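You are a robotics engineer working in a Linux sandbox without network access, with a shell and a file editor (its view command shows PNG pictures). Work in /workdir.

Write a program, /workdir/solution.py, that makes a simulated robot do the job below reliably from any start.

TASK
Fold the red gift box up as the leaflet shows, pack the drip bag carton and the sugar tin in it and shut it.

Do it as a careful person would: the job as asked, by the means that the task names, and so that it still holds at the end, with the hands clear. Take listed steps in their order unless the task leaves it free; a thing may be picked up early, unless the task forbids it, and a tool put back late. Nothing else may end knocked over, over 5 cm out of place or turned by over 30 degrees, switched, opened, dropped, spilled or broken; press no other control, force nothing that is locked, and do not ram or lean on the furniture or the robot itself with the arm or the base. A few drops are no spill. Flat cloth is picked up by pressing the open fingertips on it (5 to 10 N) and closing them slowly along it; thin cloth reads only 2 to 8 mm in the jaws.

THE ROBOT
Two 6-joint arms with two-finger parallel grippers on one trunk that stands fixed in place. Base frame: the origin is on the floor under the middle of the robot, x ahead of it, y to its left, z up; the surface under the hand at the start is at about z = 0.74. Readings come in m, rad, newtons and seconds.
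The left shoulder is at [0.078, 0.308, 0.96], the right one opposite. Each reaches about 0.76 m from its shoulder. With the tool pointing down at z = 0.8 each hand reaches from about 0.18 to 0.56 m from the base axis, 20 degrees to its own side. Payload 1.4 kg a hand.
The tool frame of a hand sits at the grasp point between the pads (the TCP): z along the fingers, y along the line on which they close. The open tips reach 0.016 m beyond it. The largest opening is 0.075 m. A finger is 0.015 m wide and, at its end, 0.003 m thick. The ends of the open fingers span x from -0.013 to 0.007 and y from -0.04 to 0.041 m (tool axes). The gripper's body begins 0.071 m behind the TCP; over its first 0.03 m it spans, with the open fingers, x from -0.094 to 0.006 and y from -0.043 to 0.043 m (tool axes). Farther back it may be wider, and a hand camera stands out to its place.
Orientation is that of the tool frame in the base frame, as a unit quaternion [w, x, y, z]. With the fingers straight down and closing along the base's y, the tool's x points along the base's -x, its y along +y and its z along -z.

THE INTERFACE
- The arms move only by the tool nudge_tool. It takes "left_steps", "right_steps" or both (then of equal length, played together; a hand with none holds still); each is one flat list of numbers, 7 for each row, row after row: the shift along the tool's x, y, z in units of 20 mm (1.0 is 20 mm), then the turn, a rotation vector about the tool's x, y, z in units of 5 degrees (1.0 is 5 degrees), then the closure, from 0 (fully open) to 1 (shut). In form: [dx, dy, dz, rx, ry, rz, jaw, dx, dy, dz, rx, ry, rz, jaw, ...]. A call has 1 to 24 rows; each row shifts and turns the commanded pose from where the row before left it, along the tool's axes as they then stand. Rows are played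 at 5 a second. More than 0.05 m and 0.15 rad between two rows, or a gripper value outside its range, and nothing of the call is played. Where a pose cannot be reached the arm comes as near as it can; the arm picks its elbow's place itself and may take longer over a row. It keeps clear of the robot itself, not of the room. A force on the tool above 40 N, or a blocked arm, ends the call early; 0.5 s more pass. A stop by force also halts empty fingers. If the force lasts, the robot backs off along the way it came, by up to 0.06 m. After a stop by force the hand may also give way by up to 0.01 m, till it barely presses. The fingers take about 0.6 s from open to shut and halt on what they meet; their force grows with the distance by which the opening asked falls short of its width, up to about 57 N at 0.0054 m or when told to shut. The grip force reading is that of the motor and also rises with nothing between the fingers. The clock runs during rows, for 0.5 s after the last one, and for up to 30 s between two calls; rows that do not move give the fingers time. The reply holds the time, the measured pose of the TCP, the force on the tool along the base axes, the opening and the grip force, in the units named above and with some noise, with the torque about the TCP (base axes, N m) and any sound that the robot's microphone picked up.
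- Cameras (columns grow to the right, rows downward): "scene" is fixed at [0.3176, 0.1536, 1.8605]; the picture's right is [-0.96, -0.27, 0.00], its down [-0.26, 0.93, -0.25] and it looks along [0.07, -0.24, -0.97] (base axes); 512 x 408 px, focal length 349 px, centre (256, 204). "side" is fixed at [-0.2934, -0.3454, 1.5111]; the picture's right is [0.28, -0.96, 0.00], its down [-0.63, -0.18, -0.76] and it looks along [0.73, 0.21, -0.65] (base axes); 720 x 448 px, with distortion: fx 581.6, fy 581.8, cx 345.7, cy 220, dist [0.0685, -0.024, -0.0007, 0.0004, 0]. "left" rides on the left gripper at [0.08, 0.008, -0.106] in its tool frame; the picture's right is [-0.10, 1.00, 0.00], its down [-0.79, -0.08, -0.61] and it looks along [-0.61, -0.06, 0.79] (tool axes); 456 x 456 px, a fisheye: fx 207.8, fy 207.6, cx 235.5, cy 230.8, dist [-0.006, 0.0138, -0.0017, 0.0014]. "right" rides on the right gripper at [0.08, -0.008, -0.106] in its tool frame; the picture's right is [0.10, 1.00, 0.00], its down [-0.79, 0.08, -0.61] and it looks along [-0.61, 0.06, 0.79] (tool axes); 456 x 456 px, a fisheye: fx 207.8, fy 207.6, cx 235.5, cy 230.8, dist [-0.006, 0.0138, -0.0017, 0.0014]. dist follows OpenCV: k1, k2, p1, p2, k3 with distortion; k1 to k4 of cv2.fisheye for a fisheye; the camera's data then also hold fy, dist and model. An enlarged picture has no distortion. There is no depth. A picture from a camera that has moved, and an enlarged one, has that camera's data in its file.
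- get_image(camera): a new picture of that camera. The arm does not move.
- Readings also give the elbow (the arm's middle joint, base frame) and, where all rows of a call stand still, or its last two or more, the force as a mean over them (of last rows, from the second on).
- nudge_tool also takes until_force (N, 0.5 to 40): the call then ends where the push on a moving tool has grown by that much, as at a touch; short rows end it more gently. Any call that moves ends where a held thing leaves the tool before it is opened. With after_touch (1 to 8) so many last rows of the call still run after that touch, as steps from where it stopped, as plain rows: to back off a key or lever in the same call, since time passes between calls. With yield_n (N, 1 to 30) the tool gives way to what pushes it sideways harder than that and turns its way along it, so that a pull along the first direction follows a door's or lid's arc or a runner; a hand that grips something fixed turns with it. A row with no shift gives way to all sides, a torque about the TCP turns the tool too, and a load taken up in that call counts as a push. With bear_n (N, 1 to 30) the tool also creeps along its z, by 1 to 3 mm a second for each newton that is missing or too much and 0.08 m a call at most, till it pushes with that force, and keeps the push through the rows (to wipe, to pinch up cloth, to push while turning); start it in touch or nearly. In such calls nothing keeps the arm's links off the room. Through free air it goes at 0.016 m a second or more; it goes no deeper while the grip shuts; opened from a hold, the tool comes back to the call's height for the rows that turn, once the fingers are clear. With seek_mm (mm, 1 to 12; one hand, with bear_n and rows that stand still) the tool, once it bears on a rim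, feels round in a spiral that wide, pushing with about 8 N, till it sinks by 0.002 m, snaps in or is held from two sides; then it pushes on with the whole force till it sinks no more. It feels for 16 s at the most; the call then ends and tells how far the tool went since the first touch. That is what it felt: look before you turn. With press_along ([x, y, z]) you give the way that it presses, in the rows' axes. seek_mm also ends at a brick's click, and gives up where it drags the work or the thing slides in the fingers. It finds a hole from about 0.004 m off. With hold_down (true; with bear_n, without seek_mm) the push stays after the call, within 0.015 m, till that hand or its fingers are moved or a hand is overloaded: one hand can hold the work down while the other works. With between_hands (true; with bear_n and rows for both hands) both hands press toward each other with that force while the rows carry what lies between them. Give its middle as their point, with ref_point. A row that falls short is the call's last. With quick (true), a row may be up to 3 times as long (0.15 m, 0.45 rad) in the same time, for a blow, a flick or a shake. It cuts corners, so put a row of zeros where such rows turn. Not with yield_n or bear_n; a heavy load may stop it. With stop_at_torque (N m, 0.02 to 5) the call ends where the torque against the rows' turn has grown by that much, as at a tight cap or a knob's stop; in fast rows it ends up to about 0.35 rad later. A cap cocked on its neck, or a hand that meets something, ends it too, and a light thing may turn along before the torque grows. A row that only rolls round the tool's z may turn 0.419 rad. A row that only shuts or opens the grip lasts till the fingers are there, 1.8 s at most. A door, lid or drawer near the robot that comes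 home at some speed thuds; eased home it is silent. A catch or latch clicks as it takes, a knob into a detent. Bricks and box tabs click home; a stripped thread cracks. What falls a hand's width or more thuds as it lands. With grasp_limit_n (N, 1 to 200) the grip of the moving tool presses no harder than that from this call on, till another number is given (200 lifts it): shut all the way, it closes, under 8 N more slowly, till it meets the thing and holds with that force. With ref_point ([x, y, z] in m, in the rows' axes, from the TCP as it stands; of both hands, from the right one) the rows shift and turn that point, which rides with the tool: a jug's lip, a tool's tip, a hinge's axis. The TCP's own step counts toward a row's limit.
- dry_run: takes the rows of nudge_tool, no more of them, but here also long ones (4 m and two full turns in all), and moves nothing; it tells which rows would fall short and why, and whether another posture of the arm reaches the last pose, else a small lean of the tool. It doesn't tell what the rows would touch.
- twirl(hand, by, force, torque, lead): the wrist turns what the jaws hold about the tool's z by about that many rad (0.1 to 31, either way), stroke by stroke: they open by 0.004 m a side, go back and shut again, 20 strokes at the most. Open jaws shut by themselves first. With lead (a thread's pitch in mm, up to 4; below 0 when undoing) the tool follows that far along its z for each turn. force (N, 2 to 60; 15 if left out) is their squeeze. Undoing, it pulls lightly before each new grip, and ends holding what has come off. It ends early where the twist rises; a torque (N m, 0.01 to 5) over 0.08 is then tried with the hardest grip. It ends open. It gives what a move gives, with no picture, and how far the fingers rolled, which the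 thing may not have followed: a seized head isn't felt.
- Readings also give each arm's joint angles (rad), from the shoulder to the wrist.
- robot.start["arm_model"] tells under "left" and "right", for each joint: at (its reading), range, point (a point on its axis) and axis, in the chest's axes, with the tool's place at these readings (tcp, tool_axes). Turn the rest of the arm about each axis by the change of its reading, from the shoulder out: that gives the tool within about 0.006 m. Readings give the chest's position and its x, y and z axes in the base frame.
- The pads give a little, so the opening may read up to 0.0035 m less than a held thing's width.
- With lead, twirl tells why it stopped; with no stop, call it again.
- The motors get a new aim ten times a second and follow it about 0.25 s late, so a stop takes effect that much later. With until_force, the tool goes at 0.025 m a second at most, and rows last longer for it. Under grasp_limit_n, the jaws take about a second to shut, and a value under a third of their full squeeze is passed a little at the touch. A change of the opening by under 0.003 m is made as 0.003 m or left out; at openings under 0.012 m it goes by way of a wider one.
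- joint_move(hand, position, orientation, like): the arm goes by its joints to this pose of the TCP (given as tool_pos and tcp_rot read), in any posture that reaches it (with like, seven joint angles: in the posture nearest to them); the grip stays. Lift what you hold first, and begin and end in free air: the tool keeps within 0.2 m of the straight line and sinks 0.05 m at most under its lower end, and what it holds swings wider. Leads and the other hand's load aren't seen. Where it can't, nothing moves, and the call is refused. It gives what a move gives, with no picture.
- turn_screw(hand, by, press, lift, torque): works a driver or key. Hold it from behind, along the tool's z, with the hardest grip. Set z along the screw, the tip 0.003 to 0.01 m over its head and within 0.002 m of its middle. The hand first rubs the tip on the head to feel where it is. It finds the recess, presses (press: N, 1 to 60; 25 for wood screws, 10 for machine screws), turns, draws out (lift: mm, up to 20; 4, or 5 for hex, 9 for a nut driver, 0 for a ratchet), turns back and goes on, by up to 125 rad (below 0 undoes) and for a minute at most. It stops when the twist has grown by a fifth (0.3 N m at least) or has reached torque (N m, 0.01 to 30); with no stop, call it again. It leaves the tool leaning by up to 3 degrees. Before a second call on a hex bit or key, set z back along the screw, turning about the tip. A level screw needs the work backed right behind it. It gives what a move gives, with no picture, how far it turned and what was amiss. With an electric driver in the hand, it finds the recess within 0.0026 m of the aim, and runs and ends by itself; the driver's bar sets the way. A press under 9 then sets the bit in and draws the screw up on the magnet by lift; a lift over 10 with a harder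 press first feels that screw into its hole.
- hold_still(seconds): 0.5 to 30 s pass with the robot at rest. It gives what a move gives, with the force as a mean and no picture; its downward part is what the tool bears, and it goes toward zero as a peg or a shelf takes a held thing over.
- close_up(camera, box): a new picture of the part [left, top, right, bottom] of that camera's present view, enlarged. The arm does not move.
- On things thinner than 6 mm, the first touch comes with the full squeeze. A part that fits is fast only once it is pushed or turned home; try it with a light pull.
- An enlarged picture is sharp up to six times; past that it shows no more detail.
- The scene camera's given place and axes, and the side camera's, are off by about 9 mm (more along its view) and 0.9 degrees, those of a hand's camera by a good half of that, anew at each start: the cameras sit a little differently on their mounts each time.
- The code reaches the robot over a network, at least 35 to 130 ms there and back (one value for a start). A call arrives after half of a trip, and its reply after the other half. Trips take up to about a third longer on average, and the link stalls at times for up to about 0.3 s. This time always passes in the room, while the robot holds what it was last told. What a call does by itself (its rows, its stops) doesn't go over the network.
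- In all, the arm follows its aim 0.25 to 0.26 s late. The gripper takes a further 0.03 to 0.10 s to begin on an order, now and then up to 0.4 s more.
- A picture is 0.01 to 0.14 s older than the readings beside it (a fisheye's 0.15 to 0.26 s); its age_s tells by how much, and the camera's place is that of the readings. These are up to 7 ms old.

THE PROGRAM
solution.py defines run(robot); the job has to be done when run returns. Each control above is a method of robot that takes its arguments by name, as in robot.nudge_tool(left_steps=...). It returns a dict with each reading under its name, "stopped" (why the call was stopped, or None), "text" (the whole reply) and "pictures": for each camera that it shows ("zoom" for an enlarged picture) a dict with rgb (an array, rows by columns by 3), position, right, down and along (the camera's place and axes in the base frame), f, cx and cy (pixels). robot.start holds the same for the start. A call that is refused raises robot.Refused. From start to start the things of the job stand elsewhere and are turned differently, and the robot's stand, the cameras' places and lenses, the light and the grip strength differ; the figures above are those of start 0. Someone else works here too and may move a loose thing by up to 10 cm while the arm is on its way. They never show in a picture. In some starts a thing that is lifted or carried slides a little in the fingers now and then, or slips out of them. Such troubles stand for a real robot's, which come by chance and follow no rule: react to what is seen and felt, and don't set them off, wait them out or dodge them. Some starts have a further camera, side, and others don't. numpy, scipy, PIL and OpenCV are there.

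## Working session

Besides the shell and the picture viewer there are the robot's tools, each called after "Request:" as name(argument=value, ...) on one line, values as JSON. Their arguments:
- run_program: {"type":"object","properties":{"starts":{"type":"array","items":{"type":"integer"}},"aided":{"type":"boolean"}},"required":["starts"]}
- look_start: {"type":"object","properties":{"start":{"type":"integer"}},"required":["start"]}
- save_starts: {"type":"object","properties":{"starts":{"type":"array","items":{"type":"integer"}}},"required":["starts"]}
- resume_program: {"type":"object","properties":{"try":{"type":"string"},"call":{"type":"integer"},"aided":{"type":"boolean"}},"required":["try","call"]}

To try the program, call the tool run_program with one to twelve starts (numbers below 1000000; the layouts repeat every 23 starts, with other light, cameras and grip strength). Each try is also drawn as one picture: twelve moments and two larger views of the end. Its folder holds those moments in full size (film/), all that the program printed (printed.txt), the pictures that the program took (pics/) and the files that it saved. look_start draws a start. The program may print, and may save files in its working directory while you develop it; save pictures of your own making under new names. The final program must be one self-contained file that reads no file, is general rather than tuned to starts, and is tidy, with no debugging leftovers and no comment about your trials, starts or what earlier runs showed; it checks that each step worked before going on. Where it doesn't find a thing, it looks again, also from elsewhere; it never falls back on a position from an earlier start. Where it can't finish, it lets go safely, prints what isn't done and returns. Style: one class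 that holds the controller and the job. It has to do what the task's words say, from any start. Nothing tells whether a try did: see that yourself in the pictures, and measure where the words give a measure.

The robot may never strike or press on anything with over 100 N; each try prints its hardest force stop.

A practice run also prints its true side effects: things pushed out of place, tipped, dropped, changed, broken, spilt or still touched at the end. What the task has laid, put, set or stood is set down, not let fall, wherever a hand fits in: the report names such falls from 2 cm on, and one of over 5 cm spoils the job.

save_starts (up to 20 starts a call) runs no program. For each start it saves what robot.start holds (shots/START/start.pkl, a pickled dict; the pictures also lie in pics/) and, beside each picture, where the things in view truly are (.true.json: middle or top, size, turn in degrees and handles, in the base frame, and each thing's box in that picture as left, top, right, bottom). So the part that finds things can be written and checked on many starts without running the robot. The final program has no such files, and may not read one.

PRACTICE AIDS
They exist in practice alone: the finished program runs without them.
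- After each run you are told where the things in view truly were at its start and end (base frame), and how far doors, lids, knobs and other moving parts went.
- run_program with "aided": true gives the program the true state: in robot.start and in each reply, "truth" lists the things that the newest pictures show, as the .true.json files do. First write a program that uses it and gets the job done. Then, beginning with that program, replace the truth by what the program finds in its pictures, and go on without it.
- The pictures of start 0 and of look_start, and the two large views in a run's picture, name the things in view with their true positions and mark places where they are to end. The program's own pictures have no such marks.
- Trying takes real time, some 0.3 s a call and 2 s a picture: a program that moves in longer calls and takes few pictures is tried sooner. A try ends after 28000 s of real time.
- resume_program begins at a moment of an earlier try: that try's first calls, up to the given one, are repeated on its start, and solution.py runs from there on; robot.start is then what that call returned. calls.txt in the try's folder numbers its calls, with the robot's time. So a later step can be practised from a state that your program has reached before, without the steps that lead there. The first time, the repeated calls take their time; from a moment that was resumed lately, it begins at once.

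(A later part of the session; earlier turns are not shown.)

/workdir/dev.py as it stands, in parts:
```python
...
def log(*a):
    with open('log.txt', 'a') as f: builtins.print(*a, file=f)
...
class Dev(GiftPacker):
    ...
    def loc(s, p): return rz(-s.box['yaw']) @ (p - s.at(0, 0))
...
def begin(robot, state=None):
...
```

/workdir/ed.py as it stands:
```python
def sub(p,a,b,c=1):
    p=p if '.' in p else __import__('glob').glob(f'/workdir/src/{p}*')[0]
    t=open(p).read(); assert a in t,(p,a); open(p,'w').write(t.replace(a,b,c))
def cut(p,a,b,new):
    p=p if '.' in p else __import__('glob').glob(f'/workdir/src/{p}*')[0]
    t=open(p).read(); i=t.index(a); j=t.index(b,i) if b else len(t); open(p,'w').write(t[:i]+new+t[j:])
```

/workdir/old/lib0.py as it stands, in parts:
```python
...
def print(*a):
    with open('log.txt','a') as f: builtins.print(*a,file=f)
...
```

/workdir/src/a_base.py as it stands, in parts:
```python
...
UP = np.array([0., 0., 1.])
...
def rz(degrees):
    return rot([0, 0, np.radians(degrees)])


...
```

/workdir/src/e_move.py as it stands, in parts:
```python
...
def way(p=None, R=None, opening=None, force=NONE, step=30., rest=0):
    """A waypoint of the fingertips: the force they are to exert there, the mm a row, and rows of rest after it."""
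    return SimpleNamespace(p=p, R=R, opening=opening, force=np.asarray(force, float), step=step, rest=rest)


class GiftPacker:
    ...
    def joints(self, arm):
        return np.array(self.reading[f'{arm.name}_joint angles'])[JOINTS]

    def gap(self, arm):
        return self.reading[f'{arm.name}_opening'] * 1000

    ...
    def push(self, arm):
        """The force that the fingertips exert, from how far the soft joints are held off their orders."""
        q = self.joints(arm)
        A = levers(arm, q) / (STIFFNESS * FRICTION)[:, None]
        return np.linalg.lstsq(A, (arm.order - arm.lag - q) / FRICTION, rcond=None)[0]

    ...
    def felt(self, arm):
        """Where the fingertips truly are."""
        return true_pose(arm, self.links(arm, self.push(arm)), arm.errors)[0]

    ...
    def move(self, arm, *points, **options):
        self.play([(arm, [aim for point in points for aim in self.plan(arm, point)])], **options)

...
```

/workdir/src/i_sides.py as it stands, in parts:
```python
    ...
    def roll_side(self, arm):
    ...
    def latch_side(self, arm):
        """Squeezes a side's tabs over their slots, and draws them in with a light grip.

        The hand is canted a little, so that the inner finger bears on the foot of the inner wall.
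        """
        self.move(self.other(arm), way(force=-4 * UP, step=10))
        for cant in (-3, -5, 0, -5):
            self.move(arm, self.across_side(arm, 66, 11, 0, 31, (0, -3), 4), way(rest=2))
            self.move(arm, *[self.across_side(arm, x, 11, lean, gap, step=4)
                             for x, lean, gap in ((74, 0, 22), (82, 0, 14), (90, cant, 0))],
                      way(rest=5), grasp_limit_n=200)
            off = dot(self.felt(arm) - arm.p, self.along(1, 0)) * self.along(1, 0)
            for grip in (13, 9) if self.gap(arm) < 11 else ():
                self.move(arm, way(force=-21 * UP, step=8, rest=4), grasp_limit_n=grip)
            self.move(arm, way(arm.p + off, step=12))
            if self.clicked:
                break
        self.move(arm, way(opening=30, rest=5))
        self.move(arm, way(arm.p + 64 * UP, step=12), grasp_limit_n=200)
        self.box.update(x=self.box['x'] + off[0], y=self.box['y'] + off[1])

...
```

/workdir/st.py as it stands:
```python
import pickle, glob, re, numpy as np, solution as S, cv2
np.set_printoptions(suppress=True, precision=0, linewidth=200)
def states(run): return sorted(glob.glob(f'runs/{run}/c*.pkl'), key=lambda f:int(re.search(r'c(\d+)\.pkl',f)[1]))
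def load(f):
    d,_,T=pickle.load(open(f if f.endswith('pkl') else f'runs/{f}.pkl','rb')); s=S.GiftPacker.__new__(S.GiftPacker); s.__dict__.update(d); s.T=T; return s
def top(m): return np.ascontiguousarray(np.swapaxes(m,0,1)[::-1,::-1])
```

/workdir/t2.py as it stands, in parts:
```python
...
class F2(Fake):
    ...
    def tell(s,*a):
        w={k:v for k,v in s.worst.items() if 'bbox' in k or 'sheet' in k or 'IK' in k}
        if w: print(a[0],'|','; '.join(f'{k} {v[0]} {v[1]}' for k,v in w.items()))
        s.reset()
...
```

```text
truly, at the end (base frame, m): red gift box middle [0.403, 0.008, 0.746], turned -90.0 degrees; drip bag carton middle [0.4, 0.01, 0.756], turned -89.0 degrees; red gift box inside top [0.407, 0.008, 0.747], turned -90.0 degrees; sugar tin middle [0.401, 0.007, 0.774], turned 91.0 degrees; red gift box left wall top middle [0.402, 0.098, 0.804], turned to 93.6 degrees (shut 90.0, open 0.0); red gift box right wall top middle [0.403, -0.082, 0.804], turned to 93.6 degrees (shut 90.0, open 0.0); red gift box left front ear middle [0.371, 0.098, 0.774], turned to 89.5 degrees (shut 90.0, open 0.0); red gift box left outer wall middle [0.402, 0.102, 0.775], turned to 89.5 degrees (shut 90.0, open 0.0); red gift box left inner wall middle [0.402, 0.095, 0.775], turned to 85.7 degrees (shut 90.0, open 0.0); red gift box right front ear middle [0.373, -0.082, 0.774], turned to 89.5 degrees (shut 90.0, open 0.0); red gift box left lid wing middle [0.403, 0.09, 0.781], turned to 91.5 degrees (shut 90.0, open 0.0); red gift box right outer wall middle [0.403, -0.085, 0.775], turned to 89.5 degrees (shut 90.0, open 0.0); red gift box left back ear middle [0.432, 0.099, 0.773], turned to 89.5 degrees (shut 90.0, open 0.0); red gift box right inner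 wall middle [0.403, -0.078, 0.775], turned to 85.7 degrees (shut 90.0, open 0.0); red gift box right lid wing middle [0.404, -0.073, 0.781], turned to 91.3 degrees (shut 90.0, open 0.0); red gift box right back ear middle [0.433, -0.082, 0.773], turned to 89.5 degrees (shut 90.0, open 0.0)
truly, parts that move: red gift box left outer wall turns from 90 (shut) to 0 (open) degrees: -0 at the start, -0.1 to 90.4 on the way, 89.5 at the end; red gift box left wall top turns from 90 (shut) to 0 (open) degrees: 0 at the start, 0 to 98.2 on the way, 93.6 at the end; red gift box left back ear turns from 90 (shut) to 0 (open) degrees: 0 at the start, -76.1 to 154.7 on the way, 89.5 at the end; red gift box left inner wall turns from 90 (shut) to 0 (open) degrees: 0 at the start, 0 to 109.4 on the way, 85.7 at the end; red gift box left front ear turns from 90 (shut) to 0 (open) degrees: -0 at the start, -30.9 to 156 on the way, 89.5 at the end; red gift box back wall turns from 90 (shut) to 0 (open) degrees: -0 at the start, -0.2 to 160.3 on the way, 91.2 at the end; red gift box front wall turns from 90 (shut) to 0 (open) degrees: 0 at the start, 0 to 147.6 on the way, 89.2 at the end; red gift box left lid wing turns from 90 (shut) to 0 (open) degrees: 0 at the start, 0 to 156.2 on the way, 91.5 at the end
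The box is folded, packed and shut.

start 144: the program ran to its end; ended at 1581 s after 614 calls; force stops 0; side effects: none; picture: runs/097_start144/film.png
truly, at the start (base frame, m): red gift box middle [0.525, -0.054, 0.736], turned 65.0 degrees; drip bag carton middle [0.443, 0.302, 0.743], turned 60.0 degrees; red gift box inside top [0.521, -0.052, 0.737], turned 65.0 degrees; sugar tin middle [0.522, -0.341, 0.743], turned 30.0 degrees; red gift box tuck flap middle [0.304, 0.05, 0.736], turned to -0.0 degrees (shut 90.0, open 0.0); red gift box lid middle [0.375, 0.017, 0.736], turned to -0.0 degrees (shut 90.0, open 0.0); red gift box right lid wing middle [0.419, 0.11, 0.736], turned to 0.0 degrees (shut 90.0, open 0.0); red gift box left lid wing middle [0.33, -0.077, 0.736], turned to 0.0 degrees (shut 90.0, open 0.0); red gift box back wall middle [0.449, -0.018, 0.736], turned to -0.0 degrees (shut 90.0, open 0.0); red gift box right back ear middle [0.499, 0.084, 0.736], turned to 0.0 degrees (shut 90.0, open 0.0); red gift box left back ear middle [0.402, -0.122, 0.736], turned to 0.0 degrees (shut 90.0, open 0.0); red gift box left inner wall middle [0.444, -0.224, 0.736], turned to 0.0 degrees (shut 90.0, open 0.0); red gift box right outer wall middle [0.577, 0.057, 0.736], turned to -0.0 degrees (shut 90.0, open 0.0); red gift box right wall top middle [0.591, 0.087, 0.736], turned to 0.0 degrees (shut 90.0, open 0.0); red gift box left wall top middle [0.458, -0.195, 0.736], turned to 0.0 degrees (shut 90.0, open 0.0); red gift box right inner wall middle [0.605, 0.116, 0.736], turned to 0.0 degrees (shut 90.0, open 0.0)
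truly, at the end (base frame, m): red gift box middle [0.422, -0.006, 0.736], turned -91.0 degrees; drip bag carton middle [0.42, -0.005, 0.746], turned -91.0 degrees; red gift box inside top [0.426, -0.007, 0.737], turned -91.0 degrees; sugar tin middle [0.423, -0.009, 0.764], turned 90.0 degrees; red gift box right wall top middle [0.421, -0.097, 0.795], turned to 93.6 degrees (shut 90.0, open 0.0); red gift box left wall top middle [0.423, 0.084, 0.795], turned to 93.7 degrees (shut 90.0, open 0.0); red gift box right front ear middle [0.391, -0.096, 0.764], turned to 89.5 degrees (shut 90.0, open 0.0); red gift box right outer wall middle [0.421, -0.1, 0.765], turned to 89.5 degrees (shut 90.0, open 0.0); red gift box left front ear middle [0.392, 0.084, 0.764], turned to 89.5 degrees (shut 90.0, open 0.0); red gift box left outer wall middle [0.423, 0.087, 0.765], turned to 89.5 degrees (shut 90.0, open 0.0); red gift box right inner wall middle [0.421, -0.093, 0.765], turned to 85.7 degrees (shut 90.0, open 0.0); red gift box right lid wing middle [0.422, -0.087, 0.771], turned to 94.3 degrees (shut 90.0, open 0.0); red gift box left inner wall middle [0.423, 0.08, 0.765], turned to 85.6 degrees (shut 90.0, open 0.0); red gift box right back ear middle [0.451, -0.097, 0.763], turned to 89.5 degrees (shut 90.0, open 0.0); red gift box left lid wing middle [0.424, 0.073, 0.771], turned to 96.6 degrees (shut 90.0, open 0.0); red gift box left back ear middle [0.453, 0.083, 0.763], turned to 89.5 degrees (shut 90.0, open 0.0)
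truly, parts that move: red gift box tuck flap turns from 90 (shut) to 0 (open) degrees: -0 at the start, -4.8 to 133.4 on the way, 88.3 at the end; red gift box lid turns from 90 (shut) to 0 (open) degrees: -0 at the start, -64.5 to 91.3 on the way, 91.3 at the end; red gift box right lid wing turns from 90 (shut) to 0 (open) degrees: 0 at the start, 0 to 161.2 on the way, 94.3 at the end; red gift box left lid wing turns from 90 (shut) to 0 (open) degrees: 0 at the start, -1.5 to 165.2 on the way, 96.6 at the end; red gift box back wall turns from 90 (shut) to 0 (open) degrees: -0 at the start, -0.2 to 159.9 on the way, 91.2 at the end; red gift box right back ear turns from 90 (shut) to 0 (open) degrees: 0 at the start, -74.8 to 151.5 on the way, 89.5 at the end; red gift box left back ear turns from 90 (shut) to 0 (open) degrees: 0 at the start, -74.8 to 151.8 on the way, 89.5 at the end; red gift box left inner wall turns from 90 (shut) to 0 (open) degrees: 0 at the start, 0 to 106 on the way, 85.6 at the end
The box is folded, packed and shut.

start 146: the program ran to its end; ended at 1624 s after 618 calls; force stops 0; side effects: none; picture: runs/097_start146/film.png
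truly, at the start (base frame, m): red gift box middle [0.482, -0.076, 0.742], turned 70.0 degrees; drip bag carton middle [0.408, 0.232, 0.749], turned -128.0 degrees; red gift box inside top [0.478, -0.075, 0.743], turned 70.0 degrees; sugar tin middle [0.644, -0.37, 0.749], turned 164.0 degrees; red gift box right lid wing middle [0.361, 0.078, 0.742], turned to 0.0 degrees (shut 90.0, open 0.0); red gift box lid middle [0.326, -0.02, 0.742], turned to -0.0 degrees (shut 90.0, open 0.0); red gift box tuck flap middle [0.253, 0.007, 0.742], turned to -0.0 degrees (shut 90.0, open 0.0); red gift box right back ear middle [0.443, 0.059, 0.742], turned to 0.0 degrees (shut 90.0, open 0.0); red gift box back wall middle [0.403, -0.048, 0.742], turned to -0.0 degrees (shut 90.0, open 0.0); red gift box left lid wing middle [0.291, -0.117, 0.742], turned to 0.0 degrees (shut 90.0, open 0.0); red gift box right outer wall middle [0.524, 0.039, 0.742], turned to -0.0 degrees (shut 90.0, open 0.0); red gift box right wall top middle [0.535, 0.07, 0.742], turned to 0.0 degrees (shut 90.0, open 0.0); red gift box right inner wall middle [0.546, 0.101, 0.742], turned to 0.0 degrees (shut 90.0, open 0.0); red gift box left back ear middle [0.366, -0.155, 0.742], turned to 0.0 degrees (shut 90.0, open 0.0); red gift box right front ear middle [0.598, 0.003, 0.742], turned to -0.0 degrees (shut 90.0, open 0.0); red gift box left outer wall middle [0.44, -0.192, 0.742], turned to -0.0 degrees (shut 90.0, open 0.0)
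truly, at the end (base frame, m): red gift box middle [0.41, 0.001, 0.742], turned -89.0 degrees; drip bag carton middle [0.406, 0.003, 0.752], turned 91.0 degrees; red gift box inside top [0.414, 0.001, 0.743], turned -89.0 degrees; sugar tin middle [0.405, 0.004, 0.77], turned -91.0 degrees; red gift box right wall top middle [0.411, -0.089, 0.801], turned to 93.6 degrees (shut 90.0, open 0.0); red gift box left wall top middle [0.409, 0.091, 0.801], turned to 93.6 degrees (shut 90.0, open 0.0); red gift box right front ear middle [0.38, -0.089, 0.77], turned to 89.5 degrees (shut 90.0, open 0.0); red gift box right outer wall middle [0.411, -0.092, 0.772], turned to 89.5 degrees (shut 90.0, open 0.0); red gift box left front ear middle [0.378, 0.091, 0.77], turned to 89.5 degrees (shut 90.0, open 0.0); red gift box left outer wall middle [0.409, 0.095, 0.772], turned to 89.5 degrees (shut 90.0, open 0.0); red gift box right inner wall middle [0.411, -0.085, 0.771], turned to 85.7 degrees (shut 90.0, open 0.0); red gift box right lid wing middle [0.412, -0.08, 0.777], turned to 92.4 degrees (shut 90.0, open 0.0); red gift box left inner wall middle [0.409, 0.088, 0.771], turned to 85.7 degrees (shut 90.0, open 0.0); red gift box right back ear middle [0.441, -0.089, 0.769], turned to 89.5 degrees (shut 90.0, open 0.0); red gift box left lid wing middle [0.41, 0.082, 0.777], turned to 91.7 degrees (shut 90.0, open 0.0); red gift box left back ear middle [0.439, 0.092, 0.769], turned to 89.5 degrees (shut 90.0, open 0.0)
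truly, parts that move: red gift box right lid wing turns from 90 (shut) to 0 (open) degrees: 0 at the start, 0 to 157.7 on the way, 92.4 at the end; red gift box lid turns from 90 (shut) to 0 (open) degrees: -0 at the start, -66.6 to 91.3 on the way, 91.3 at the end; red gift box tuck flap turns from 90 (shut) to 0 (open) degrees: -0 at the start, -4.4 to 123.7 on the way, 88.2 at the end; red gift box right back ear turns from 90 (shut) to 0 (open) degrees: 0 at the start, -76 to 152.3 on the way, 89.5 at the end; red gift box back wall turns from 90 (shut) to 0 (open) degrees: -0 at the start, -0.1 to 160.3 on the way, 91.2 at the end; red gift box left lid wing turns from 90 (shut) to 0 (open) degrees: 0 at the start, 0 to 156.6 on the way, 91.7 at the end; red gift box right outer wall turns from 90 (shut) to 0 (open) degrees: -0 at the start, -0.1 to 90.4 on the way, 89.5 at the end; red gift box right wall top turns from 90 (shut) to 0 (open) degrees: 0 at the start, 0 to 98.2 on the way, 93.6 at the end
The box is folded, packed and shut.

start 151: the program ran to its end; ended at 1590 s after 612 calls; force stops 0; side effects: none; picture: runs/097_start151/film.png
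truly, at the start (base frame, m): red gift box middle [0.446, -0.037, 0.751], turned -130.0 degrees; drip bag carton middle [0.416, 0.281, 0.758], turned 88.0 degrees; red gift box inside top [0.449, -0.04, 0.752], turned -130.0 degrees; sugar tin middle [0.42, -0.396, 0.758], turned 155.0 degrees; red gift box right wall top middle [0.345, -0.156, 0.751], turned to 0.0 degrees (shut 90.0, open 0.0); red gift box right inner wall middle [0.324, -0.181, 0.751], turned to 0.0 degrees (shut 90.0, open 0.0); red gift box right outer wall middle [0.366, -0.131, 0.751], turned to -0.0 degrees (shut 90.0, open 0.0); red gift box right back ear middle [0.435, -0.177, 0.751], turned to 0.0 degrees (shut 90.0, open 0.0); red gift box right front ear middle [0.31, -0.071, 0.751], turned to -0.0 degrees (shut 90.0, open 0.0); red gift box front wall middle [0.382, 0.017, 0.751], turned to 0.0 degrees (shut 90.0, open 0.0); red gift box right lid wing middle [0.505, -0.223, 0.751], turned to 0.0 degrees (shut 90.0, open 0.0); red gift box back wall middle [0.509, -0.091, 0.751], turned to -0.0 degrees (shut 90.0, open 0.0); red gift box left front ear middle [0.457, 0.103, 0.751], turned to -0.0 degrees (shut 90.0, open 0.0); red gift box lid middle [0.572, -0.144, 0.751], turned to -0.0 degrees (shut 90.0, open 0.0); red gift box left outer wall middle [0.525, 0.057, 0.751], turned to -0.0 degrees (shut 90.0, open 0.0); red gift box tuck flap middle [0.632, -0.195, 0.751], turned to -0.0 degrees (shut 90.0, open 0.0)
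truly, at the end (base frame, m): red gift box middle [0.419, -0.001, 0.751], turned -91.0 degrees; drip bag carton middle [0.415, 0.0, 0.761], turned 90.0 degrees; red gift box inside top [0.423, -0.001, 0.752], turned -91.0 degrees; sugar tin middle [0.421, -0.004, 0.779], turned -91.0 degrees; red gift box right wall top middle [0.417, -0.091, 0.81], turned to 93.6 degrees (shut 90.0, open 0.0); red gift box left wall top middle [0.422, 0.089, 0.81], turned to 93.6 degrees (shut 90.0, open 0.0); red gift box right front ear middle [0.387, -0.091, 0.779], turned to 89.5 degrees (shut 90.0, open 0.0); red gift box right outer wall middle [0.417, -0.095, 0.781], turned to 89.5 degrees (shut 90.0, open 0.0); red gift box left front ear middle [0.391, 0.09, 0.779], turned to 89.5 degrees (shut 90.0, open 0.0); red gift box right inner wall middle [0.417, -0.088, 0.781], turned to 85.7 degrees (shut 90.0, open 0.0); red gift box left outer wall middle [0.422, 0.092, 0.781], turned to 89.5 degrees (shut 90.0, open 0.0); red gift box right lid wing middle [0.418, -0.083, 0.786], turned to 91.1 degrees (shut 90.0, open 0.0); red gift box right back ear middle [0.447, -0.092, 0.779], turned to 89.5 degrees (shut 90.0, open 0.0); red gift box left inner wall middle [0.421, 0.085, 0.781], turned to 85.7 degrees (shut 90.0, open 0.0); red gift box left lid wing middle [0.422, 0.08, 0.786], turned to 93.0 degrees (shut 90.0, open 0.0); red gift box left back ear middle [0.451, 0.088, 0.779], turned to 89.5 degrees (shut 90.0, open 0.0)
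truly, parts that move: red gift box right wall top turns from 90 (shut) to 0 (open) degrees: 0 at the start, 0 to 98.3 on the way, 93.6 at the end; red gift box right inner wall turns from 90 (shut) to 0 (open) degrees: 0 at the start, 0 to 106.9 on the way, 85.7 at the end; red gift box right outer wall turns from 90 (shut) to 0 (open) degrees: -0 at the start, -0.1 to 90.4 on the way, 89.5 at the end; red gift box right back ear turns from 90 (shut) to 0 (open) degrees: 0 at the start, -70.6 to 160.6 on the way, 89.5 at the end; red gift box right front ear turns from 90 (shut) to 0 (open) degrees: -0 at the start, -33.4 to 154.2 on the way, 89.5 at the end; red gift box front wall turns from 90 (shut) to 0 (open) degrees: 0 at the start, 0 to 148.2 on the way, 89.2 at the end; red gift box right lid wing turns from 90 (shut) to 0 (open) degrees: 0 at the start, 0 to 155.8 on the way, 91.1 at the end; red gift box back wall turns from 90 (shut) to 0 (open) degrees: -0 at the start, -0.2 to 158.8 on the way, 91.2 at the end
The box is folded, packed and shut.

start 152: the program ran to its end; ended at 1566 s after 625 calls; force stops 0; side effects: none; picture: runs/097_start152/film.png
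truly, at the start (base frame, m): red gift box middle [0.492, -0.134, 0.749], turned -117.0 degrees; drip bag carton middle [0.565, 0.169, 0.756], turned 153.0 degrees; red gift box inside top [0.495, -0.136, 0.75], turned -117.0 degrees; sugar tin middle [0.391, -0.475, 0.756], turned -38.0 degrees; red gift box right inner wall middle [0.406, -0.302, 0.749], turned to 0.0 degrees (shut 90.0, open 0.0); red gift box right wall top middle [0.42, -0.273, 0.749], turned to 0.0 degrees (shut 90.0, open 0.0); red gift box right outer wall middle [0.435, -0.244, 0.749], turned to -0.0 degrees (shut 90.0, open 0.0)
truly, at the end (base frame, m): red gift box middle [0.434, -0.003, 0.749], turned -89.0 degrees; drip bag carton middle [0.431, -0.005, 0.759], turned 91.0 degrees; red gift box inside top [0.438, -0.002, 0.75], turned -89.0 degrees; sugar tin middle [0.438, -0.004, 0.777], turned 91.0 degrees; red gift box right wall top middle [0.435, -0.093, 0.807], turned to 93.6 degrees (shut 90.0, open 0.0); red gift box right front ear middle [0.405, -0.093, 0.777], turned to 89.5 degrees (shut 90.0, open 0.0); red gift box left wall top middle [0.434, 0.088, 0.807], turned to 92.7 degrees (shut 90.0, open 0.0); red gift box right outer wall middle [0.435, -0.096, 0.778], turned to 89.5 degrees (shut 90.0, open 0.0); red gift box left front ear middle [0.403, 0.087, 0.777], turned to 89.5 degrees (shut 90.0, open 0.0); red gift box right inner wall middle [0.435, -0.089, 0.778], turned to 85.7 degrees (shut 90.0, open 0.0); red gift box right lid wing middle [0.436, -0.084, 0.784], turned to 92.6 degrees (shut 90.0, open 0.0); red gift box left outer wall middle [0.433, 0.091, 0.778], turned to 89.5 degrees (shut 90.0, open 0.0); red gift box right back ear middle [0.465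, -0.092, 0.776], turned to 89.5 degrees (shut 90.0, open 0.0); red gift box left inner wall middle [0.434, 0.084, 0.778], turned to 86.6 degrees (shut 90.0, open 0.0); red gift box left lid wing middle [0.434, 0.079, 0.784], turned to 91.7 degrees (shut 90.0, open 0.0); red gift box left back ear middle [0.463, 0.088, 0.776], turned to 89.5 degrees (shut 90.0, open 0.0)
truly, parts that move: red gift box right inner wall turns from 90 (shut) to 0 (open) degrees: 0 at the start, 0 to 109.4 on the way, 85.7 at the end; red gift box right wall top turns from 90 (shut) to 0 (open) degrees: 0 at the start, 0 to 98.2 on the way, 93.6 at the end; red gift box right outer wall turns from 90 (shut) to 0 (open) degrees: -0 at the start, -0.4 to 90.4 on the way, 89.5 at the end; red gift box right front ear turns from 90 (shut) to 0 (open) degrees: -0 at the start, -52.9 to 155.2 on the way, 89.5 at the end; red gift box right back ear turns from 90 (shut) to 0 (open) degrees: 0 at the start, -76.2 to 154.1 on the way, 89.5 at the end; red gift box right lid wing turns from 90 (shut) to 0 (open) degrees: 0 at the start, -0.2 to 158.2 on the way, 92.6 at the end; red gift box left front ear turns from 90 (shut) to 0 (open) degrees: -0 at the start, -52.9 to 158 on the way, 89.5 at the end; red gift box left outer wall turns from 90 (shut) to 0 (open) degrees: -0 at the start, -0.4 to 90.4 on the way, 89.5 at the end
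The box is folded, packed and shut.

start 156: the program ran to its end; ended at 2387 s after 940 calls; force stops 0; side effects: none; picture: runs/097_start156/film.png
truly, at the start (base frame, m): red gift box middle [0.377, 0.013, 0.744], turned -37.0 degrees; drip bag carton middle [0.378, 0.374, 0.752], turned 43.0 degrees; red gift box inside top [0.379, 0.017, 0.746], turned -37.0 degrees; sugar tin middle [0.557, -0.22, 0.752], turned 47.0 degrees; red gift box left lid wing middle [0.395, 0.208, 0.744], turned to 0.0 degrees (shut 90.0, open 0.0); red gift box right front ear middle [0.417, -0.121, 0.744], turned to -0.0 degrees (shut 90.0, open 0.0); red gift box left back ear middle [0.337, 0.148, 0.744], turned to 0.0 degrees (shut 90.0, open 0.0); red gift box left inner wall middle [0.228, 0.128, 0.744], turned to 0.0 degrees (shut 90.0, open 0.0)
truly, at the end (base frame, m): red gift box middle [0.404, 0.0, 0.744], turned -89.0 degrees; drip bag carton middle [0.401, 0.001, 0.755], turned -89.0 degrees; red gift box inside top [0.408, 0.0, 0.746], turned -89.0 degrees; sugar tin middle [0.403, 0.0, 0.773], turned 91.0 degrees; red gift box right wall top middle [0.406, -0.091, 0.803], turned to 92.7 degrees (shut 90.0, open 0.0); red gift box left wall top middle [0.403, 0.09, 0.803], turned to 92.6 degrees (shut 90.0, open 0.0); red gift box right front ear middle [0.375, -0.091, 0.773], turned to 89.5 degrees (shut 90.0, open 0.0); red gift box right outer wall middle [0.406, -0.094, 0.774], turned to 89.5 degrees (shut 90.0, open 0.0); red gift box left front ear middle [0.372, 0.089, 0.773], turned to 89.5 degrees (shut 90.0, open 0.0); red gift box left outer wall middle [0.402, 0.093, 0.774], turned to 89.5 degrees (shut 90.0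, open 0.0); red gift box right inner wall middle [0.406, -0.087, 0.774], turned to 86.6 degrees (shut 90.0, open 0.0); red gift box left inner wall middle [0.403, 0.086, 0.774], turned to 86.7 degrees (shut 90.0, open 0.0); red gift box right lid wing middle [0.407, -0.082, 0.779], turned to 91.3 degrees (shut 90.0, open 0.0); red gift box left lid wing middle [0.404, 0.081, 0.779], turned to 91.6 degrees (shut 90.0, open 0.0); red gift box right back ear middle [0.436, -0.09, 0.772], turned to 89.5 degrees (shut 90.0, open 0.0); red gift box left back ear middle [0.432, 0.09, 0.772], turned to 89.5 degrees (shut 90.0, open 0.0)
truly, parts that move: red gift box left lid wing turns from 90 (shut) to 0 (open) degrees: 0 at the start, -0.1 to 156.6 on the way, 91.6 at the end; red gift box right front ear turns from 90 (shut) to 0 (open) degrees: -0 at the start, -51.1 to 159 on the way, 89.5 at the end; red gift box left back ear turns from 90 (shut) to 0 (open) degrees: 0 at the start, -75.5 to 153.2 on the way, 89.5 at the end; red gift box left inner wall turns from 90 (shut) to 0 (open) degrees: 0 at the start, 0 to 136.1 on the way, 86.7 at the end; red gift box left wall top turns from 90 (shut) to 0 (open) degrees: -0 at the start, -0 to 94.1 on the way, 92.6 at the end; red gift box back wall turns from 90 (shut) to 0 (open) degrees: -0 at the start, -0.1 to 160.1 on the way, 91.2 at the end; red gift box lid turns from 90 (shut) to 0 (open) degrees: -0 at the start, -66.9 to 91.3 on the way, 91.3 at the end; red gift box left outer wall turns from 90 (shut) to 0 (open) degrees: -0 at the start, -0.1 to 90.5 on the way, 89.5 at the end
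putting the drip bag carton aside: the drip bag carton is not in the fingers
folding the left side: the tabs are not home
folding the left side: the tabs are not home
folding the left side: the tabs are not home
folding the left side: the tabs are not home
The box is folded, packed and shut.

start 159: the program ran to its end; ended at 1824 s after 702 calls; force stops 1, the hardest at 40 N; side effects: none; picture: runs/097_start159/film.png
truly, at the start (base frame, m): red gift box middle [0.458, -0.028, 0.745], turned -107.0 degrees; drip bag carton middle [0.478, 0.31, 0.752], turned 95.0 degrees; red gift box inside top [0.462, -0.029, 0.746], turned -107.0 degrees; sugar tin middle [0.367, -0.343, 0.752], turned -140.0 degrees; red gift box right front ear middle [0.346, -0.112, 0.745], turned to -0.0 degrees (shut 90.0, open 0.0); red gift box right wall top middle [0.412, -0.176, 0.745], turned to 0.0 degrees (shut 90.0, open 0.0); red gift box right inner wall middle [0.403, -0.207, 0.745], turned to 0.0 degrees (shut 90.0, open 0.0); red gift box right outer wall middle [0.422, -0.145, 0.745], turned to -0.0 degrees (shut 90.0, open 0.0); red gift box right back ear middle [0.503, -0.16, 0.745], turned to 0.0 degrees (shut 90.0, open 0.0); red gift box left front ear middle [0.413, 0.105, 0.745], turned to -0.0 degrees (shut 90.0, open 0.0); red gift box front wall middle [0.379, -0.003, 0.745], turned to 0.0 degrees (shut 90.0, open 0.0); red gift box back wall middle [0.538, -0.052, 0.745], turned to -0.0 degrees (shut 90.0, open 0.0); red gift box left outer wall middle [0.495, 0.09, 0.745], turned to -0.0 degrees (shut 90.0, open 0.0); red gift box left wall top middle [0.504, 0.121, 0.745], turned to 0.0 degrees (shut 90.0, open 0.0); red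 gift box right lid wing middle [0.586, -0.176, 0.745], turned to 0.0 degrees (shut 90.0, open 0.0); red gift box left inner wall middle [0.514, 0.152, 0.745], turned to 0.0 degrees (shut 90.0, open 0.0)
truly, at the end (base frame, m): red gift box middle [0.408, -0.008, 0.745], turned -90.0 degrees; drip bag carton middle [0.409, -0.003, 0.755], turned 90.0 degrees; red gift box inside top [0.412, -0.008, 0.746], turned -90.0 degrees; sugar tin middle [0.406, -0.003, 0.773], turned -89.0 degrees; red gift box right wall top middle [0.407, -0.098, 0.804], turned to 93.4 degrees (shut 90.0, open 0.0); red gift box right front ear middle [0.377, -0.098, 0.773], turned to 89.5 degrees (shut 90.0, open 0.0); red gift box left wall top middle [0.409, 0.083, 0.804], turned to 93.5 degrees (shut 90.0, open 0.0); red gift box right outer wall middle [0.407, -0.101, 0.775], turned to 89.5 degrees (shut 90.0, open 0.0); red gift box right inner wall middle [0.407, -0.094, 0.775], turned to 85.9 degrees (shut 90.0, open 0.0); red gift box right lid wing middle [0.408, -0.089, 0.78], turned to 91.1 degrees (shut 90.0, open 0.0); red gift box left front ear middle [0.378, 0.083, 0.773], turned to 89.5 degrees (shut 90.0, open 0.0); red gift box left outer wall middle [0.409, 0.086, 0.775], turned to 89.5 degrees (shut 90.0, open 0.0); red gift box right back ear middle [0.437, -0.098, 0.773], turned to 89.5 degrees (shut 90.0, open 0.0); red gift box left inner wall middle [0.409, 0.079, 0.775], turned to 85.8 degrees (shut 90.0, open 0.0); red gift box left lid wing middle [0.41, 0.073, 0.78], turned to 94.7 degrees (shut 90.0, open 0.0); red gift box left back ear middle [0.439, 0.082, 0.773], turned to 89.5 degrees (shut 90.0, open 0.0)
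truly, parts that move: red gift box right front ear turns from 90 (shut) to 0 (open) degrees: -0 at the start, -33.4 to 159.1 on the way, 89.5 at the end; red gift box right wall top turns from 90 (shut) to 0 (open) degrees: 0 at the start, 0 to 98.3 on the way, 93.4 at the end; red gift box right inner wall turns from 90 (shut) to 0 (open) degrees: 0 at the start, 0 to 109.6 on the way, 85.9 at the end; red gift box right outer wall turns from 90 (shut) to 0 (open) degrees: -0 at the start, -0 to 90.4 on the way, 89.5 at the end; red gift box right back ear turns from 90 (shut) to 0 (open) degrees: 0 at the start, -75.9 to 153.1 on the way, 89.5 at the end; red gift box left front ear turns from 90 (shut) to 0 (open) degrees: -0 at the start, -33.4 to 152.7 on the way, 89.5 at the end; red gift box front wall turns from 90 (shut) to 0 (open) degrees: 0 at the start, 0 to 148.2 on the way, 89.2 at the end; red gift box back wall turns from 90 (shut) to 0 (open) degrees: -0 at the start, -0.2 to 160.3 on the way, 91.1 at the end
folding the left side: stopped in row 2 (right hand): the force on the tool passed its limit at 40 N (the readings are from after the stop); the commanded pose is now the measured one
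The box is folded, packed and shut.
```

```bash
cd /workdir; cp -r src old/src_097; ./R 097; python - <<'E'
from st import *
for r in sorted(glob.glob('runs/09[247]*')):
    L=open(r+'/log.txt').read(); fs=states(r[5:]); names=re.findall(r'>> (\w+)',L); old=None
    for i,f in enumerate(fs):
        c=load(f).T.get('leaflet',{}).get('centre')
        if c and old and c!=old: print(r,names[i-1],fs[i-1][-8:],old,c)
        old=c or old
    if '097' in r: print(L.count('>> drag'),end=' ')
E
echo; ./S 097 156 | sed -n '/>> set_walls/,/>> put_in/p' | cut -c1-230; grep -h -B1 -A1 "40 N" runs/097*/log.txt | cut -c1-90
```

```text
116: set_walls 1, | short 0 stop 0 views 0
130: slant_side 1, | short 0 stop 0 views 0
138: set_walls 1,fold_side 1, | short 0 stop 1 views 0
140: set_walls 1, | short 0 stop 0 views 0
141: slant_side 1,slant_side 1,slant_side 2, | short 0 stop 0 views 0
142: set_walls 1, | short 0 stop 0 views 1
144: set_walls 1,slant_side 1, | short 0 stop 0 views 0
146: set_walls 1, | short 0 stop 0 views 0
151:  | short 0 stop 0 views 0
152: set_walls 1, | short 1 stop 0 views 0
156: put_aside 1,set_walls 1,set_walls 2,slant_side 1,slant_side 2,fold_side 1,fold_side 2,fold_side 3,fold_side 4, | short 0 stop 2 views 0
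159: set_walls 1,fold_side 1,fold_wing 1, | short 0 stop 2 views 0
runs/092_start94 drag_blank c103.pkl [0.722, -0.255, 0.869] [0.745, -0.25, 0.869]
runs/092_start94 put_in c472.pkl [0.745, -0.25, 0.869] [0.755, -0.289, 0.869]
runs/094_start130 put_aside /c82.pkl [0.668, -0.386, 0.874] [0.67, -0.386, 0.874]
runs/094_start130 put_aside c122.pkl [0.67, -0.386, 0.874] [0.671, -0.386, 0.874]
runs/094_start130 put_aside c142.pkl [0.671, -0.386, 0.874] [0.674, -0.386, 0.874]
runs/094_start130 set_walls c380.pkl [0.674, -0.386, 0.874] [0.675, -0.386, 0.874]
runs/094_start130 set_walls c398.pkl [0.675, -0.386, 0.874] [0.677, -0.388, 0.874]
runs/094_start130 put_aside c643.pkl [0.677, -0.388, 0.874] [0.678, -0.388, 0.874]
runs/094_start130 put_aside c663.pkl [0.678, -0.388, 0.874] [0.68, -0.389, 0.874]
runs/094_start130 put_aside c683.pkl [0.68, -0.389, 0.874] [0.681, -0.389, 0.874]
runs/094_start130 put_aside c703.pkl [0.681, -0.389, 0.874] [0.683, -0.389, 0.874]
2 2 2 runs/097_start140 drag_blank c102.pkl [0.722, -0.255, 0.876] [0.736, -0.254, 0.876]
runs/097_start140 drag_blank c112.pkl [0.736, -0.254, 0.876] [0.741, -0.254, 0.876]
runs/097_start140 put_in c513.pkl [0.741, -0.254, 0.876] [0.755, -0.253, 0.876]
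5 2 2 2 3 2 2 3 3 
>> set_walls| IK MISS 353 (3, 'left', [491.0, 171.0, 831.0], [-0.07, 1.33, 0.7, 1.46, 0.51, -0.16])|[368] back=92 front=91
>> set_walls 1|[385] back=88
>> set_walls 2|[404] front=88
>> slant_side|~ RI=21 RT=15|[422] RI=8 RT=3
>> slant_side 1|~ RI=18 RT=11|[437] RI=8 RT=3
>> slant_side 2|~ RI=22 RO=14 RT=17|[452] RI=7 RO=0 RT=4
>> fold_side|~ RFE=89 RI=32 RO=88 RT=99| HEARD 470 heard: click, click|[489] RI=86 RO=90 RT=93
>> slant_side|~ LI=42 LO=6 LT=18|[507] LI=22 LO=0 LT=6
>> fold_side|~ LFE=89 LI=123 LO=87 LT=18|[558] dbox [1 0 0 0 0] back=89 front=89 LFE=90 LI=80 LO=52 LT=35
>> fold_side 1|~ LFE=89 LI=70 LO=88 LT=80|~ LI=98 LT=61|[609] dbox [0 0 0 0 0] LI=79 LO=52 LT=41
>> fold_side 2|~ LI=65 LO=84 LT=67|~ dbox [-1 0 0 0 0] LI=97 LO=88 LT=61|[660] dbox [ 0 -1 0 0 0] LI=77 LO=52 LT=43
>> fold_side 3|~ dbox [0 0 0 0 0] LI=67 LO=88 LT=86|~ LI=95 LT=64|[711] dbox [1 0 0 0 0] LFE=91 LI=80 LO=52 LT=40
>> fold_side 4|~ LFE=89 LI=64 LO=88 LT=87|~ dbox [0 0 0 0 0] LI=94 LT=65| HEARD 740 heard: click, click|[763] LI=86 LO=90 LT=93
>> put_in| spot drip left [-6. 1. -0.]|[794]
[411]   dwell  LFE=90 LI=31 LO=90 LT=99
   STOPPED 415 stopped in row 2 (right hand): the force on the tool passed its limit at 40
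[428]  dbox [ 0 -1  0  0  0] LI=52 LO=52 LT=59
--
[436]   dwell  LI=36 LO=88 LT=99
   STOPPED 440 stopped in row 2 (right hand): the force on the tool passed its limit at 40
[453]   LI=52 LO=51 LT=58
```

```bash
cd /workdir; cat > main5.tmp <<'E'
def main(robot):
    s=begin(robot,'097_start156/c558')
    op=Dev.play
    def play(s,plans,**kw):
        op(s,plans,**kw); a=plans[0][0]
        if on: s.tell(f'{a.name[0]}{s.loc(a.p).round().astype(int)} e{(s.loc(s.felt(a)) - s.loc(a.p)).round().astype(int)} F{(rz(-s.box["yaw"]) @ s.push(a)).round().astype(int)} o{s.gap(a):.1f} W{np.round(s.reading["right_wrist_force"]).astype(int)}'.replace('  ',' '))
    Dev.play=play; on=False
    s.roll_side(s.left); on=True; log(s.joints(s.right).round(2).tolist())
    s.latch_side(s.left)
E
./mk - < main5.tmp
```

```text
(no output)
```

Request:
resume_program(try="097_start156", call=558, aided=true)

```text
start 156: the program ran to its end; ended at 1489 s after 33 calls; force stops 0; side effects: gift box is still touched; picture: runs/098_start156/film.png
truly, at the start (base frame, m): red gift box middle [0.377, 0.013, 0.744], turned -37.0 degrees; drip bag carton middle [0.378, 0.374, 0.752], turned 43.0 degrees; red gift box inside top [0.379, 0.017, 0.746], turned -37.0 degrees; sugar tin middle [0.557, -0.22, 0.752], turned 47.0 degrees; red gift box left lid wing middle [0.395, 0.208, 0.744], turned to 0.0 degrees (shut 90.0, open 0.0); red gift box right front ear middle [0.417, -0.121, 0.744], turned to -0.0 degrees (shut 90.0, open 0.0); red gift box left back ear middle [0.337, 0.148, 0.744], turned to 0.0 degrees (shut 90.0, open 0.0); red gift box left inner wall middle [0.228, 0.128, 0.744], turned to 0.0 degrees (shut 90.0, open 0.0)
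truly, at the end (base frame, m): red gift box middle [0.4, 0.002, 0.744], turned -91.0 degrees; drip bag carton middle [0.378, 0.46, 0.752], turned 42.0 degrees; red gift box inside top [0.404, 0.002, 0.746], turned -91.0 degrees; sugar tin middle [0.519, -0.357, 0.752], turned 37.0 degrees; red gift box left inner wall middle [0.402, 0.102, 0.802], turned to 73.6 degrees (shut 90.0, open 0.0); red gift box right inner wall middle [0.398, -0.085, 0.774], turned to 86.5 degrees (shut 90.0, open 0.0); red gift box right outer wall middle [0.398, -0.092, 0.774], turned to 89.5 degrees (shut 90.0, open 0.0); red gift box right front ear middle [0.368, -0.088, 0.773], turned to 89.5 degrees (shut 90.0, open 0.0); red gift box right back ear middle [0.429, -0.089, 0.773], turned to 89.5 degrees (shut 90.0, open 0.0); red gift box right wall top middle [0.398, -0.089, 0.803], turned to 92.8 degrees (shut 90.0, open 0.0); red gift box left wall top middle [0.403, 0.131, 0.794], turned to 44.9 degrees (shut 90.0, open 0.0); red gift box left front ear middle [0.371, 0.093, 0.773], turned to 88.7 degrees (shut 90.0, open 0.0); red gift box front wall middle [0.346, 0.003, 0.774], turned to 88.9 degrees (shut 90.0, open 0.0); red gift box back wall middle [0.455, 0.001, 0.774], turned to 88.8 degrees (shut 90.0, open 0.0); red gift box left outer wall middle [0.402, 0.113, 0.768], turned to 52.0 degrees (shut 90.0, open 0.0); red gift box left back ear middle [0.433, 0.091, 0.773], turned to 88.5 degrees (shut 90.0, open 0.0)
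truly, parts that move: red gift box left lid wing turns from 90 (shut) to 0 (open) degrees: 0 at the start, -0.1 to 0.5 on the way, 0.5 at the end; red gift box right front ear turns from 90 (shut) to 0 (open) degrees: -0 at the start, -51.1 to 159 on the way, 89.5 at the end; red gift box left back ear turns from 90 (shut) to 0 (open) degrees: 0 at the start, -75.5 to 153.2 on the way, 88.5 at the end; red gift box left inner wall turns from 90 (shut) to 0 (open) degrees: 0 at the start, 0 to 136.1 on the way, 73.6 at the end; red gift box left wall top turns from 90 (shut) to 0 (open) degrees: -0 at the start, -0 to 80.9 on the way, 44.9 at the end; red gift box back wall turns from 90 (shut) to 0 (open) degrees: -0 at the start, -0.1 to 160.1 on the way, 88.8 at the end; red gift box lid turns from 90 (shut) to 0 (open) degrees: -0 at the start, -66.9 to 28.1 on the way, -36.4 at the end; red gift box left outer wall turns from 90 (shut) to 0 (open) degrees: -0 at the start, -0.1 to 90.5 on the way, 52 at the end
```

```bash
cd /workdir && ./L | sed 's/dbox \[[^]]*\]//' | cut -c1-130
```

```text
[565] dwell  back=89 front=89 LI=70 LT=81
[567] dwell  LI=97 LT=61
[0.61, 0.58, 2.14, -0.16, 1.34, -0.58]
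[569] r[35 8 4] e[1 -2 0] F[0 0 -4] o0.0 W[-2 -4 11] LI=107 LO=89 LT=64
[570] l[-82 -8 11] e[-1 -2 -4] F[0 0 2] o29.4 W[-3 -1 8] LI=100 LO=88 LT=60
[571] l[-90 -8 11] e[2 -2 -1] F[-1 0 1] o8.5 W[-3 -3 11]  LI=112 LO=90 LT=68
[572] l[-90 -8 11] e[-1 0 -5] F[0 -2 -18] o9.5 W[-1 -2 6]  LI=111 LT=69
[573] l[-90 -8 11] e[-1 0 -5] F[0 -2 -18] o9.4 W[-1 -1 6] 
[574] l[-88 -8 11] e[-2 -2 -6] F[0 -1 4] o9.5 W[-4 -3 12]  
[575] l[-82 -8 11] e[1 -1 -1] F[-1 0 1] o30.9 W[-3 -2 7]  LI=98 LO=88 LT=61
[576] l[-90 -8 11] e[2 -2 2] F[-1 1 0] o9.0 W[-3 -4 12]  LI=111 LO=90 LT=69
[577] l[-90 -8 11] e[-1 0 -6] F[0 -2 -17] o9.9 W[-2 -1 6]  LI=110 LT=70
[578] l[-90 -8 11] e[-1 0 -6] F[0 -2 -17] o9.9 W[-2 -1 6] 
[579] l[-88 -8 11] e[-2 -1 -5] F[0 0 3] o9.9 W[-4 -4 12]  
[580] l[-82 -8 11] e[1 0 -1] F[-1 0 2] o30.7 W[-1 -2 7]  LI=98 LO=88 LT=61
[581] l[-90 -8 11] e[0 0 -1] F[0 0 1] o8.3 W[-1 -1 6]  LI=112 LO=90 LT=68
[582] l[-90 -8 11] e[-2 1 -4] F[0 -2 -18] o9.0 W[-2 -1 6]  LI=110 LT=70
[583] l[-90 -8 11] e[-2 0 -6] F[-1 -3 -17] o9.1 W[-2 -1 6] 
[584] l[-90 -8 11] e[0 -1 -6] F[-1 -2 5] o9.1 W[-2 -1 8]  
[585] l[-82 -8 11] e[-1 -1 -2] F[0 0 1] o31.1 W[-2 -1 6]  LI=99 LO=88 LT=61
[586] l[-90 -8 11] e[2 -1 3] F[-1 1 -1] o9.0 W[-2 -3 11]  LI=112 LO=90 LT=68
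[587] l[-90 -8 11] e[-1 0 -5] F[0 -2 -18] o9.9 W[0 -1 5]  LI=111 LT=69
[588] l[-90 -8 11] e[0 0 -5] F[0 -2 -18] o9.9 W[-2 -1 5] 
[589] l[-88 -8 11] e[-2 -1 -6] F[-1 -1 4] o9.9 W[-2 -3 10]  
[590] l[-88 -8 11] e[3 -2 -2] F[-1 0 1] o30.0 W[-2 -1 7]  LI=101 LO=89 LT=64
[591] l[-88 -8 75] e[2 0 2] F[0 0 -1] o30.0 W[-2 -1 8] LBE=88 LI=74 LO=52 LT=45
```

```bash
cd /workdir; python - <<'E'
from ed import *
sub('i_','for cant in (-3, -5, 0, -5):','for cant, press in ((-3, 21), (-3, 29), (-5, 31), (0, 31)):')
sub('i_','''            for grip in (13, 9) if self.gap(arm) < 11 else ():
                self.move(arm, way(force=-21 * UP, step=8, rest=4), grasp_limit_n=grip)''','''            for share in (1, .8, .62, .43) if self.gap(arm) < 11 else ():
                self.move(arm, way(force=-press * UP, step=8, rest=4), grasp_limit_n=share * press)''')
E
sed -i 's/right_wrist_force/left_wrist_force/' main5.tmp; ./mk - < main5.tmp
```

```text
(no output)
```

Request:
resume_program(try="097_start156", call=558, aided=true)

```text
start 156: the program ran to its end; ended at 1473 s after 28 calls; force stops 1, the hardest at 40 N; side effects: none; picture: runs/099_start156/film.png
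truly, at the start (base frame, m): red gift box middle [0.377, 0.013, 0.744], turned -37.0 degrees; drip bag carton middle [0.378, 0.374, 0.752], turned 43.0 degrees; red gift box inside top [0.379, 0.017, 0.746], turned -37.0 degrees; sugar tin middle [0.557, -0.22, 0.752], turned 47.0 degrees; red gift box left lid wing middle [0.395, 0.208, 0.744], turned to 0.0 degrees (shut 90.0, open 0.0); red gift box right front ear middle [0.417, -0.121, 0.744], turned to -0.0 degrees (shut 90.0, open 0.0); red gift box left back ear middle [0.337, 0.148, 0.744], turned to 0.0 degrees (shut 90.0, open 0.0); red gift box left inner wall middle [0.228, 0.128, 0.744], turned to 0.0 degrees (shut 90.0, open 0.0)
truly, at the end (base frame, m): red gift box middle [0.399, 0.002, 0.744], turned -91.0 degrees; drip bag carton middle [0.378, 0.46, 0.752], turned 42.0 degrees; red gift box inside top [0.403, 0.002, 0.746], turned -91.0 degrees; sugar tin middle [0.519, -0.357, 0.752], turned 37.0 degrees; red gift box left front ear middle [0.37, 0.093, 0.773], turned to 89.5 degrees (shut 90.0, open 0.0); red gift box left outer wall middle [0.401, 0.095, 0.774], turned to 89.7 degrees (shut 90.0, open 0.0); red gift box left inner wall middle [0.401, 0.088, 0.776], turned to 104.3 degrees (shut 90.0, open 0.0); red gift box left wall top middle [0.401, 0.092, 0.804], turned to 74.7 degrees (shut 90.0, open 0.0); red gift box right inner wall middle [0.397, -0.084, 0.774], turned to 86.5 degrees (shut 90.0, open 0.0); red gift box left back ear middle [0.432, 0.091, 0.773], turned to 89.5 degrees (shut 90.0, open 0.0); red gift box right outer wall middle [0.397, -0.092, 0.774], turned to 89.5 degrees (shut 90.0, open 0.0); red gift box right wall top middle [0.397, -0.088, 0.803],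 turned to 92.8 degrees (shut 90.0, open 0.0); red gift box back wall middle [0.454, 0.001, 0.774], turned to 88.8 degrees (shut 90.0, open 0.0); red gift box front wall middle [0.344, 0.003, 0.774], turned to 88.9 degrees (shut 90.0, open 0.0); red gift box lid middle [0.486, 0.0, 0.845], turned to -36.4 degrees (shut 90.0, open 0.0); red gift box right lid wing middle [0.485, -0.103, 0.845], turned to 0.1 degrees (shut 90.0, open 0.0)
truly, parts that move: red gift box left lid wing turns from 90 (shut) to 0 (open) degrees: 0 at the start, 0 to 0.5 on the way, 0.4 at the end; red gift box right front ear turns from 90 (shut) to 0 (open) degrees: -0 at the start, -0 to -0 on the way, -0 at the end; red gift box left back ear turns from 90 (shut) to 0 (open) degrees: 0 at the start, 0 to 90 on the way, 89.5 at the end; red gift box left inner wall turns from 90 (shut) to 0 (open) degrees: 0 at the start, 0 to 111.7 on the way, 104.3 at the end; red gift box left wall top turns from 90 (shut) to 0 (open) degrees: 34.9 at the start, 34.9 to 82.5 on the way, 74.7 at the end; red gift box right lid wing turns from 90 (shut) to 0 (open) degrees: 0.1 at the start, 0.1 to 0.1 on the way, 0.1 at the end; red gift box left outer wall turns from 90 (shut) to 0 (open) degrees: 51.8 at the start, 51.8 to 90.4 on the way, 89.7 at the end; red gift box right wall top turns from 90 (shut) to 0 (open) degrees: 92.8 at the start, 92.8 to 92.8 on the way, 92.8 at the end
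```

```bash
cd /workdir && ./L | sed 's/dbox \[[^]]*\]//' | cut -c1-130 | sed -n '5,30p'
```

```text
[570] l[-82 -8 11] e[0 0 -3] F[0 0 2] o31.6 W[-1 1 2] LI=97 LO=88 LT=61
[571] l[-90 -8 11] e[2 -1 0] F[-1 0 0] o8.5 W[0 3 0]  LI=112 LO=90 LT=68
[572] l[-90 -8 11] e[-1 -1 -1] F[0 -1 -20] o9.0 W[0 1 21]  LI=110 LT=70
[573] l[-90 -8 11] e[0 1 -2] F[0 -2 -20] o9.1 W[0 0 19] LI=109 LT=71
[574] l[-90 -8 11] e[-1 0 -5] F[0 -2 -17] o9.2 W[2 0 16] LI=108 LT=72
[575] l[-90 -8 11] e[-1 0 -5] F[0 -2 -17] o9.2 W[3 0 16] 
[576] l[-88 -8 11] e[-2 -1 -6] F[0 -1 4] o9.2 W[0 1 -4]  
[577] l[-82 -8 11] e[-1 -2 -1] F[0 0 1] o31.4 W[0 0 -1]  
[578] l[-90 -8 11] e[2 -1 1] F[-1 0 0] o8.5 W[-1 3 0]  
[579] l[-90 -8 11] e[-3 -2 -2] F[0 -2 -28] o9.0 W[0 1 28]  LI=107 LT=73
[580] l[-90 -8 11] e[-3 -2 -5] F[0 -3 -26] o9.0 W[1 0 26] LI=105 LT=75
[581] l[-90 -8 11] e[-3 -2 -8] F[-1 -3 -25] o9.2 W[2 1 24] LI=104 LT=77
[582] l[-90 -8 11] e[-2 -1 -7] F[-1 -3 -25] o9.2 W[3 0 24] 
[583] l[-88 -8 11] e[-2 -1 -5] F[0 -1 3] o9.4 W[-2 2 0]  
 STOPPED 584 stopped in row 2 (right hand): the force on the tool passed its limit at 40 N (the readings are from after the stop);
Traceback (most recent call last):
 File "solution.py", line 1879, in run
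 File "solution.py", line 1899, in main
 File "solution.py", line 1385, in latch_side
 File "solution.py", line 1856, in move
 File "solution.py", line 810, in move
 File "solution.py", line 1895, in play
 File "solution.py", line 1850, in play
 File "solution.py", line 802, in play
<run_path>.Setback: stopped in row 2 (right hand): the force on the tool passed its limit at 40 N (the readings are from after the
```

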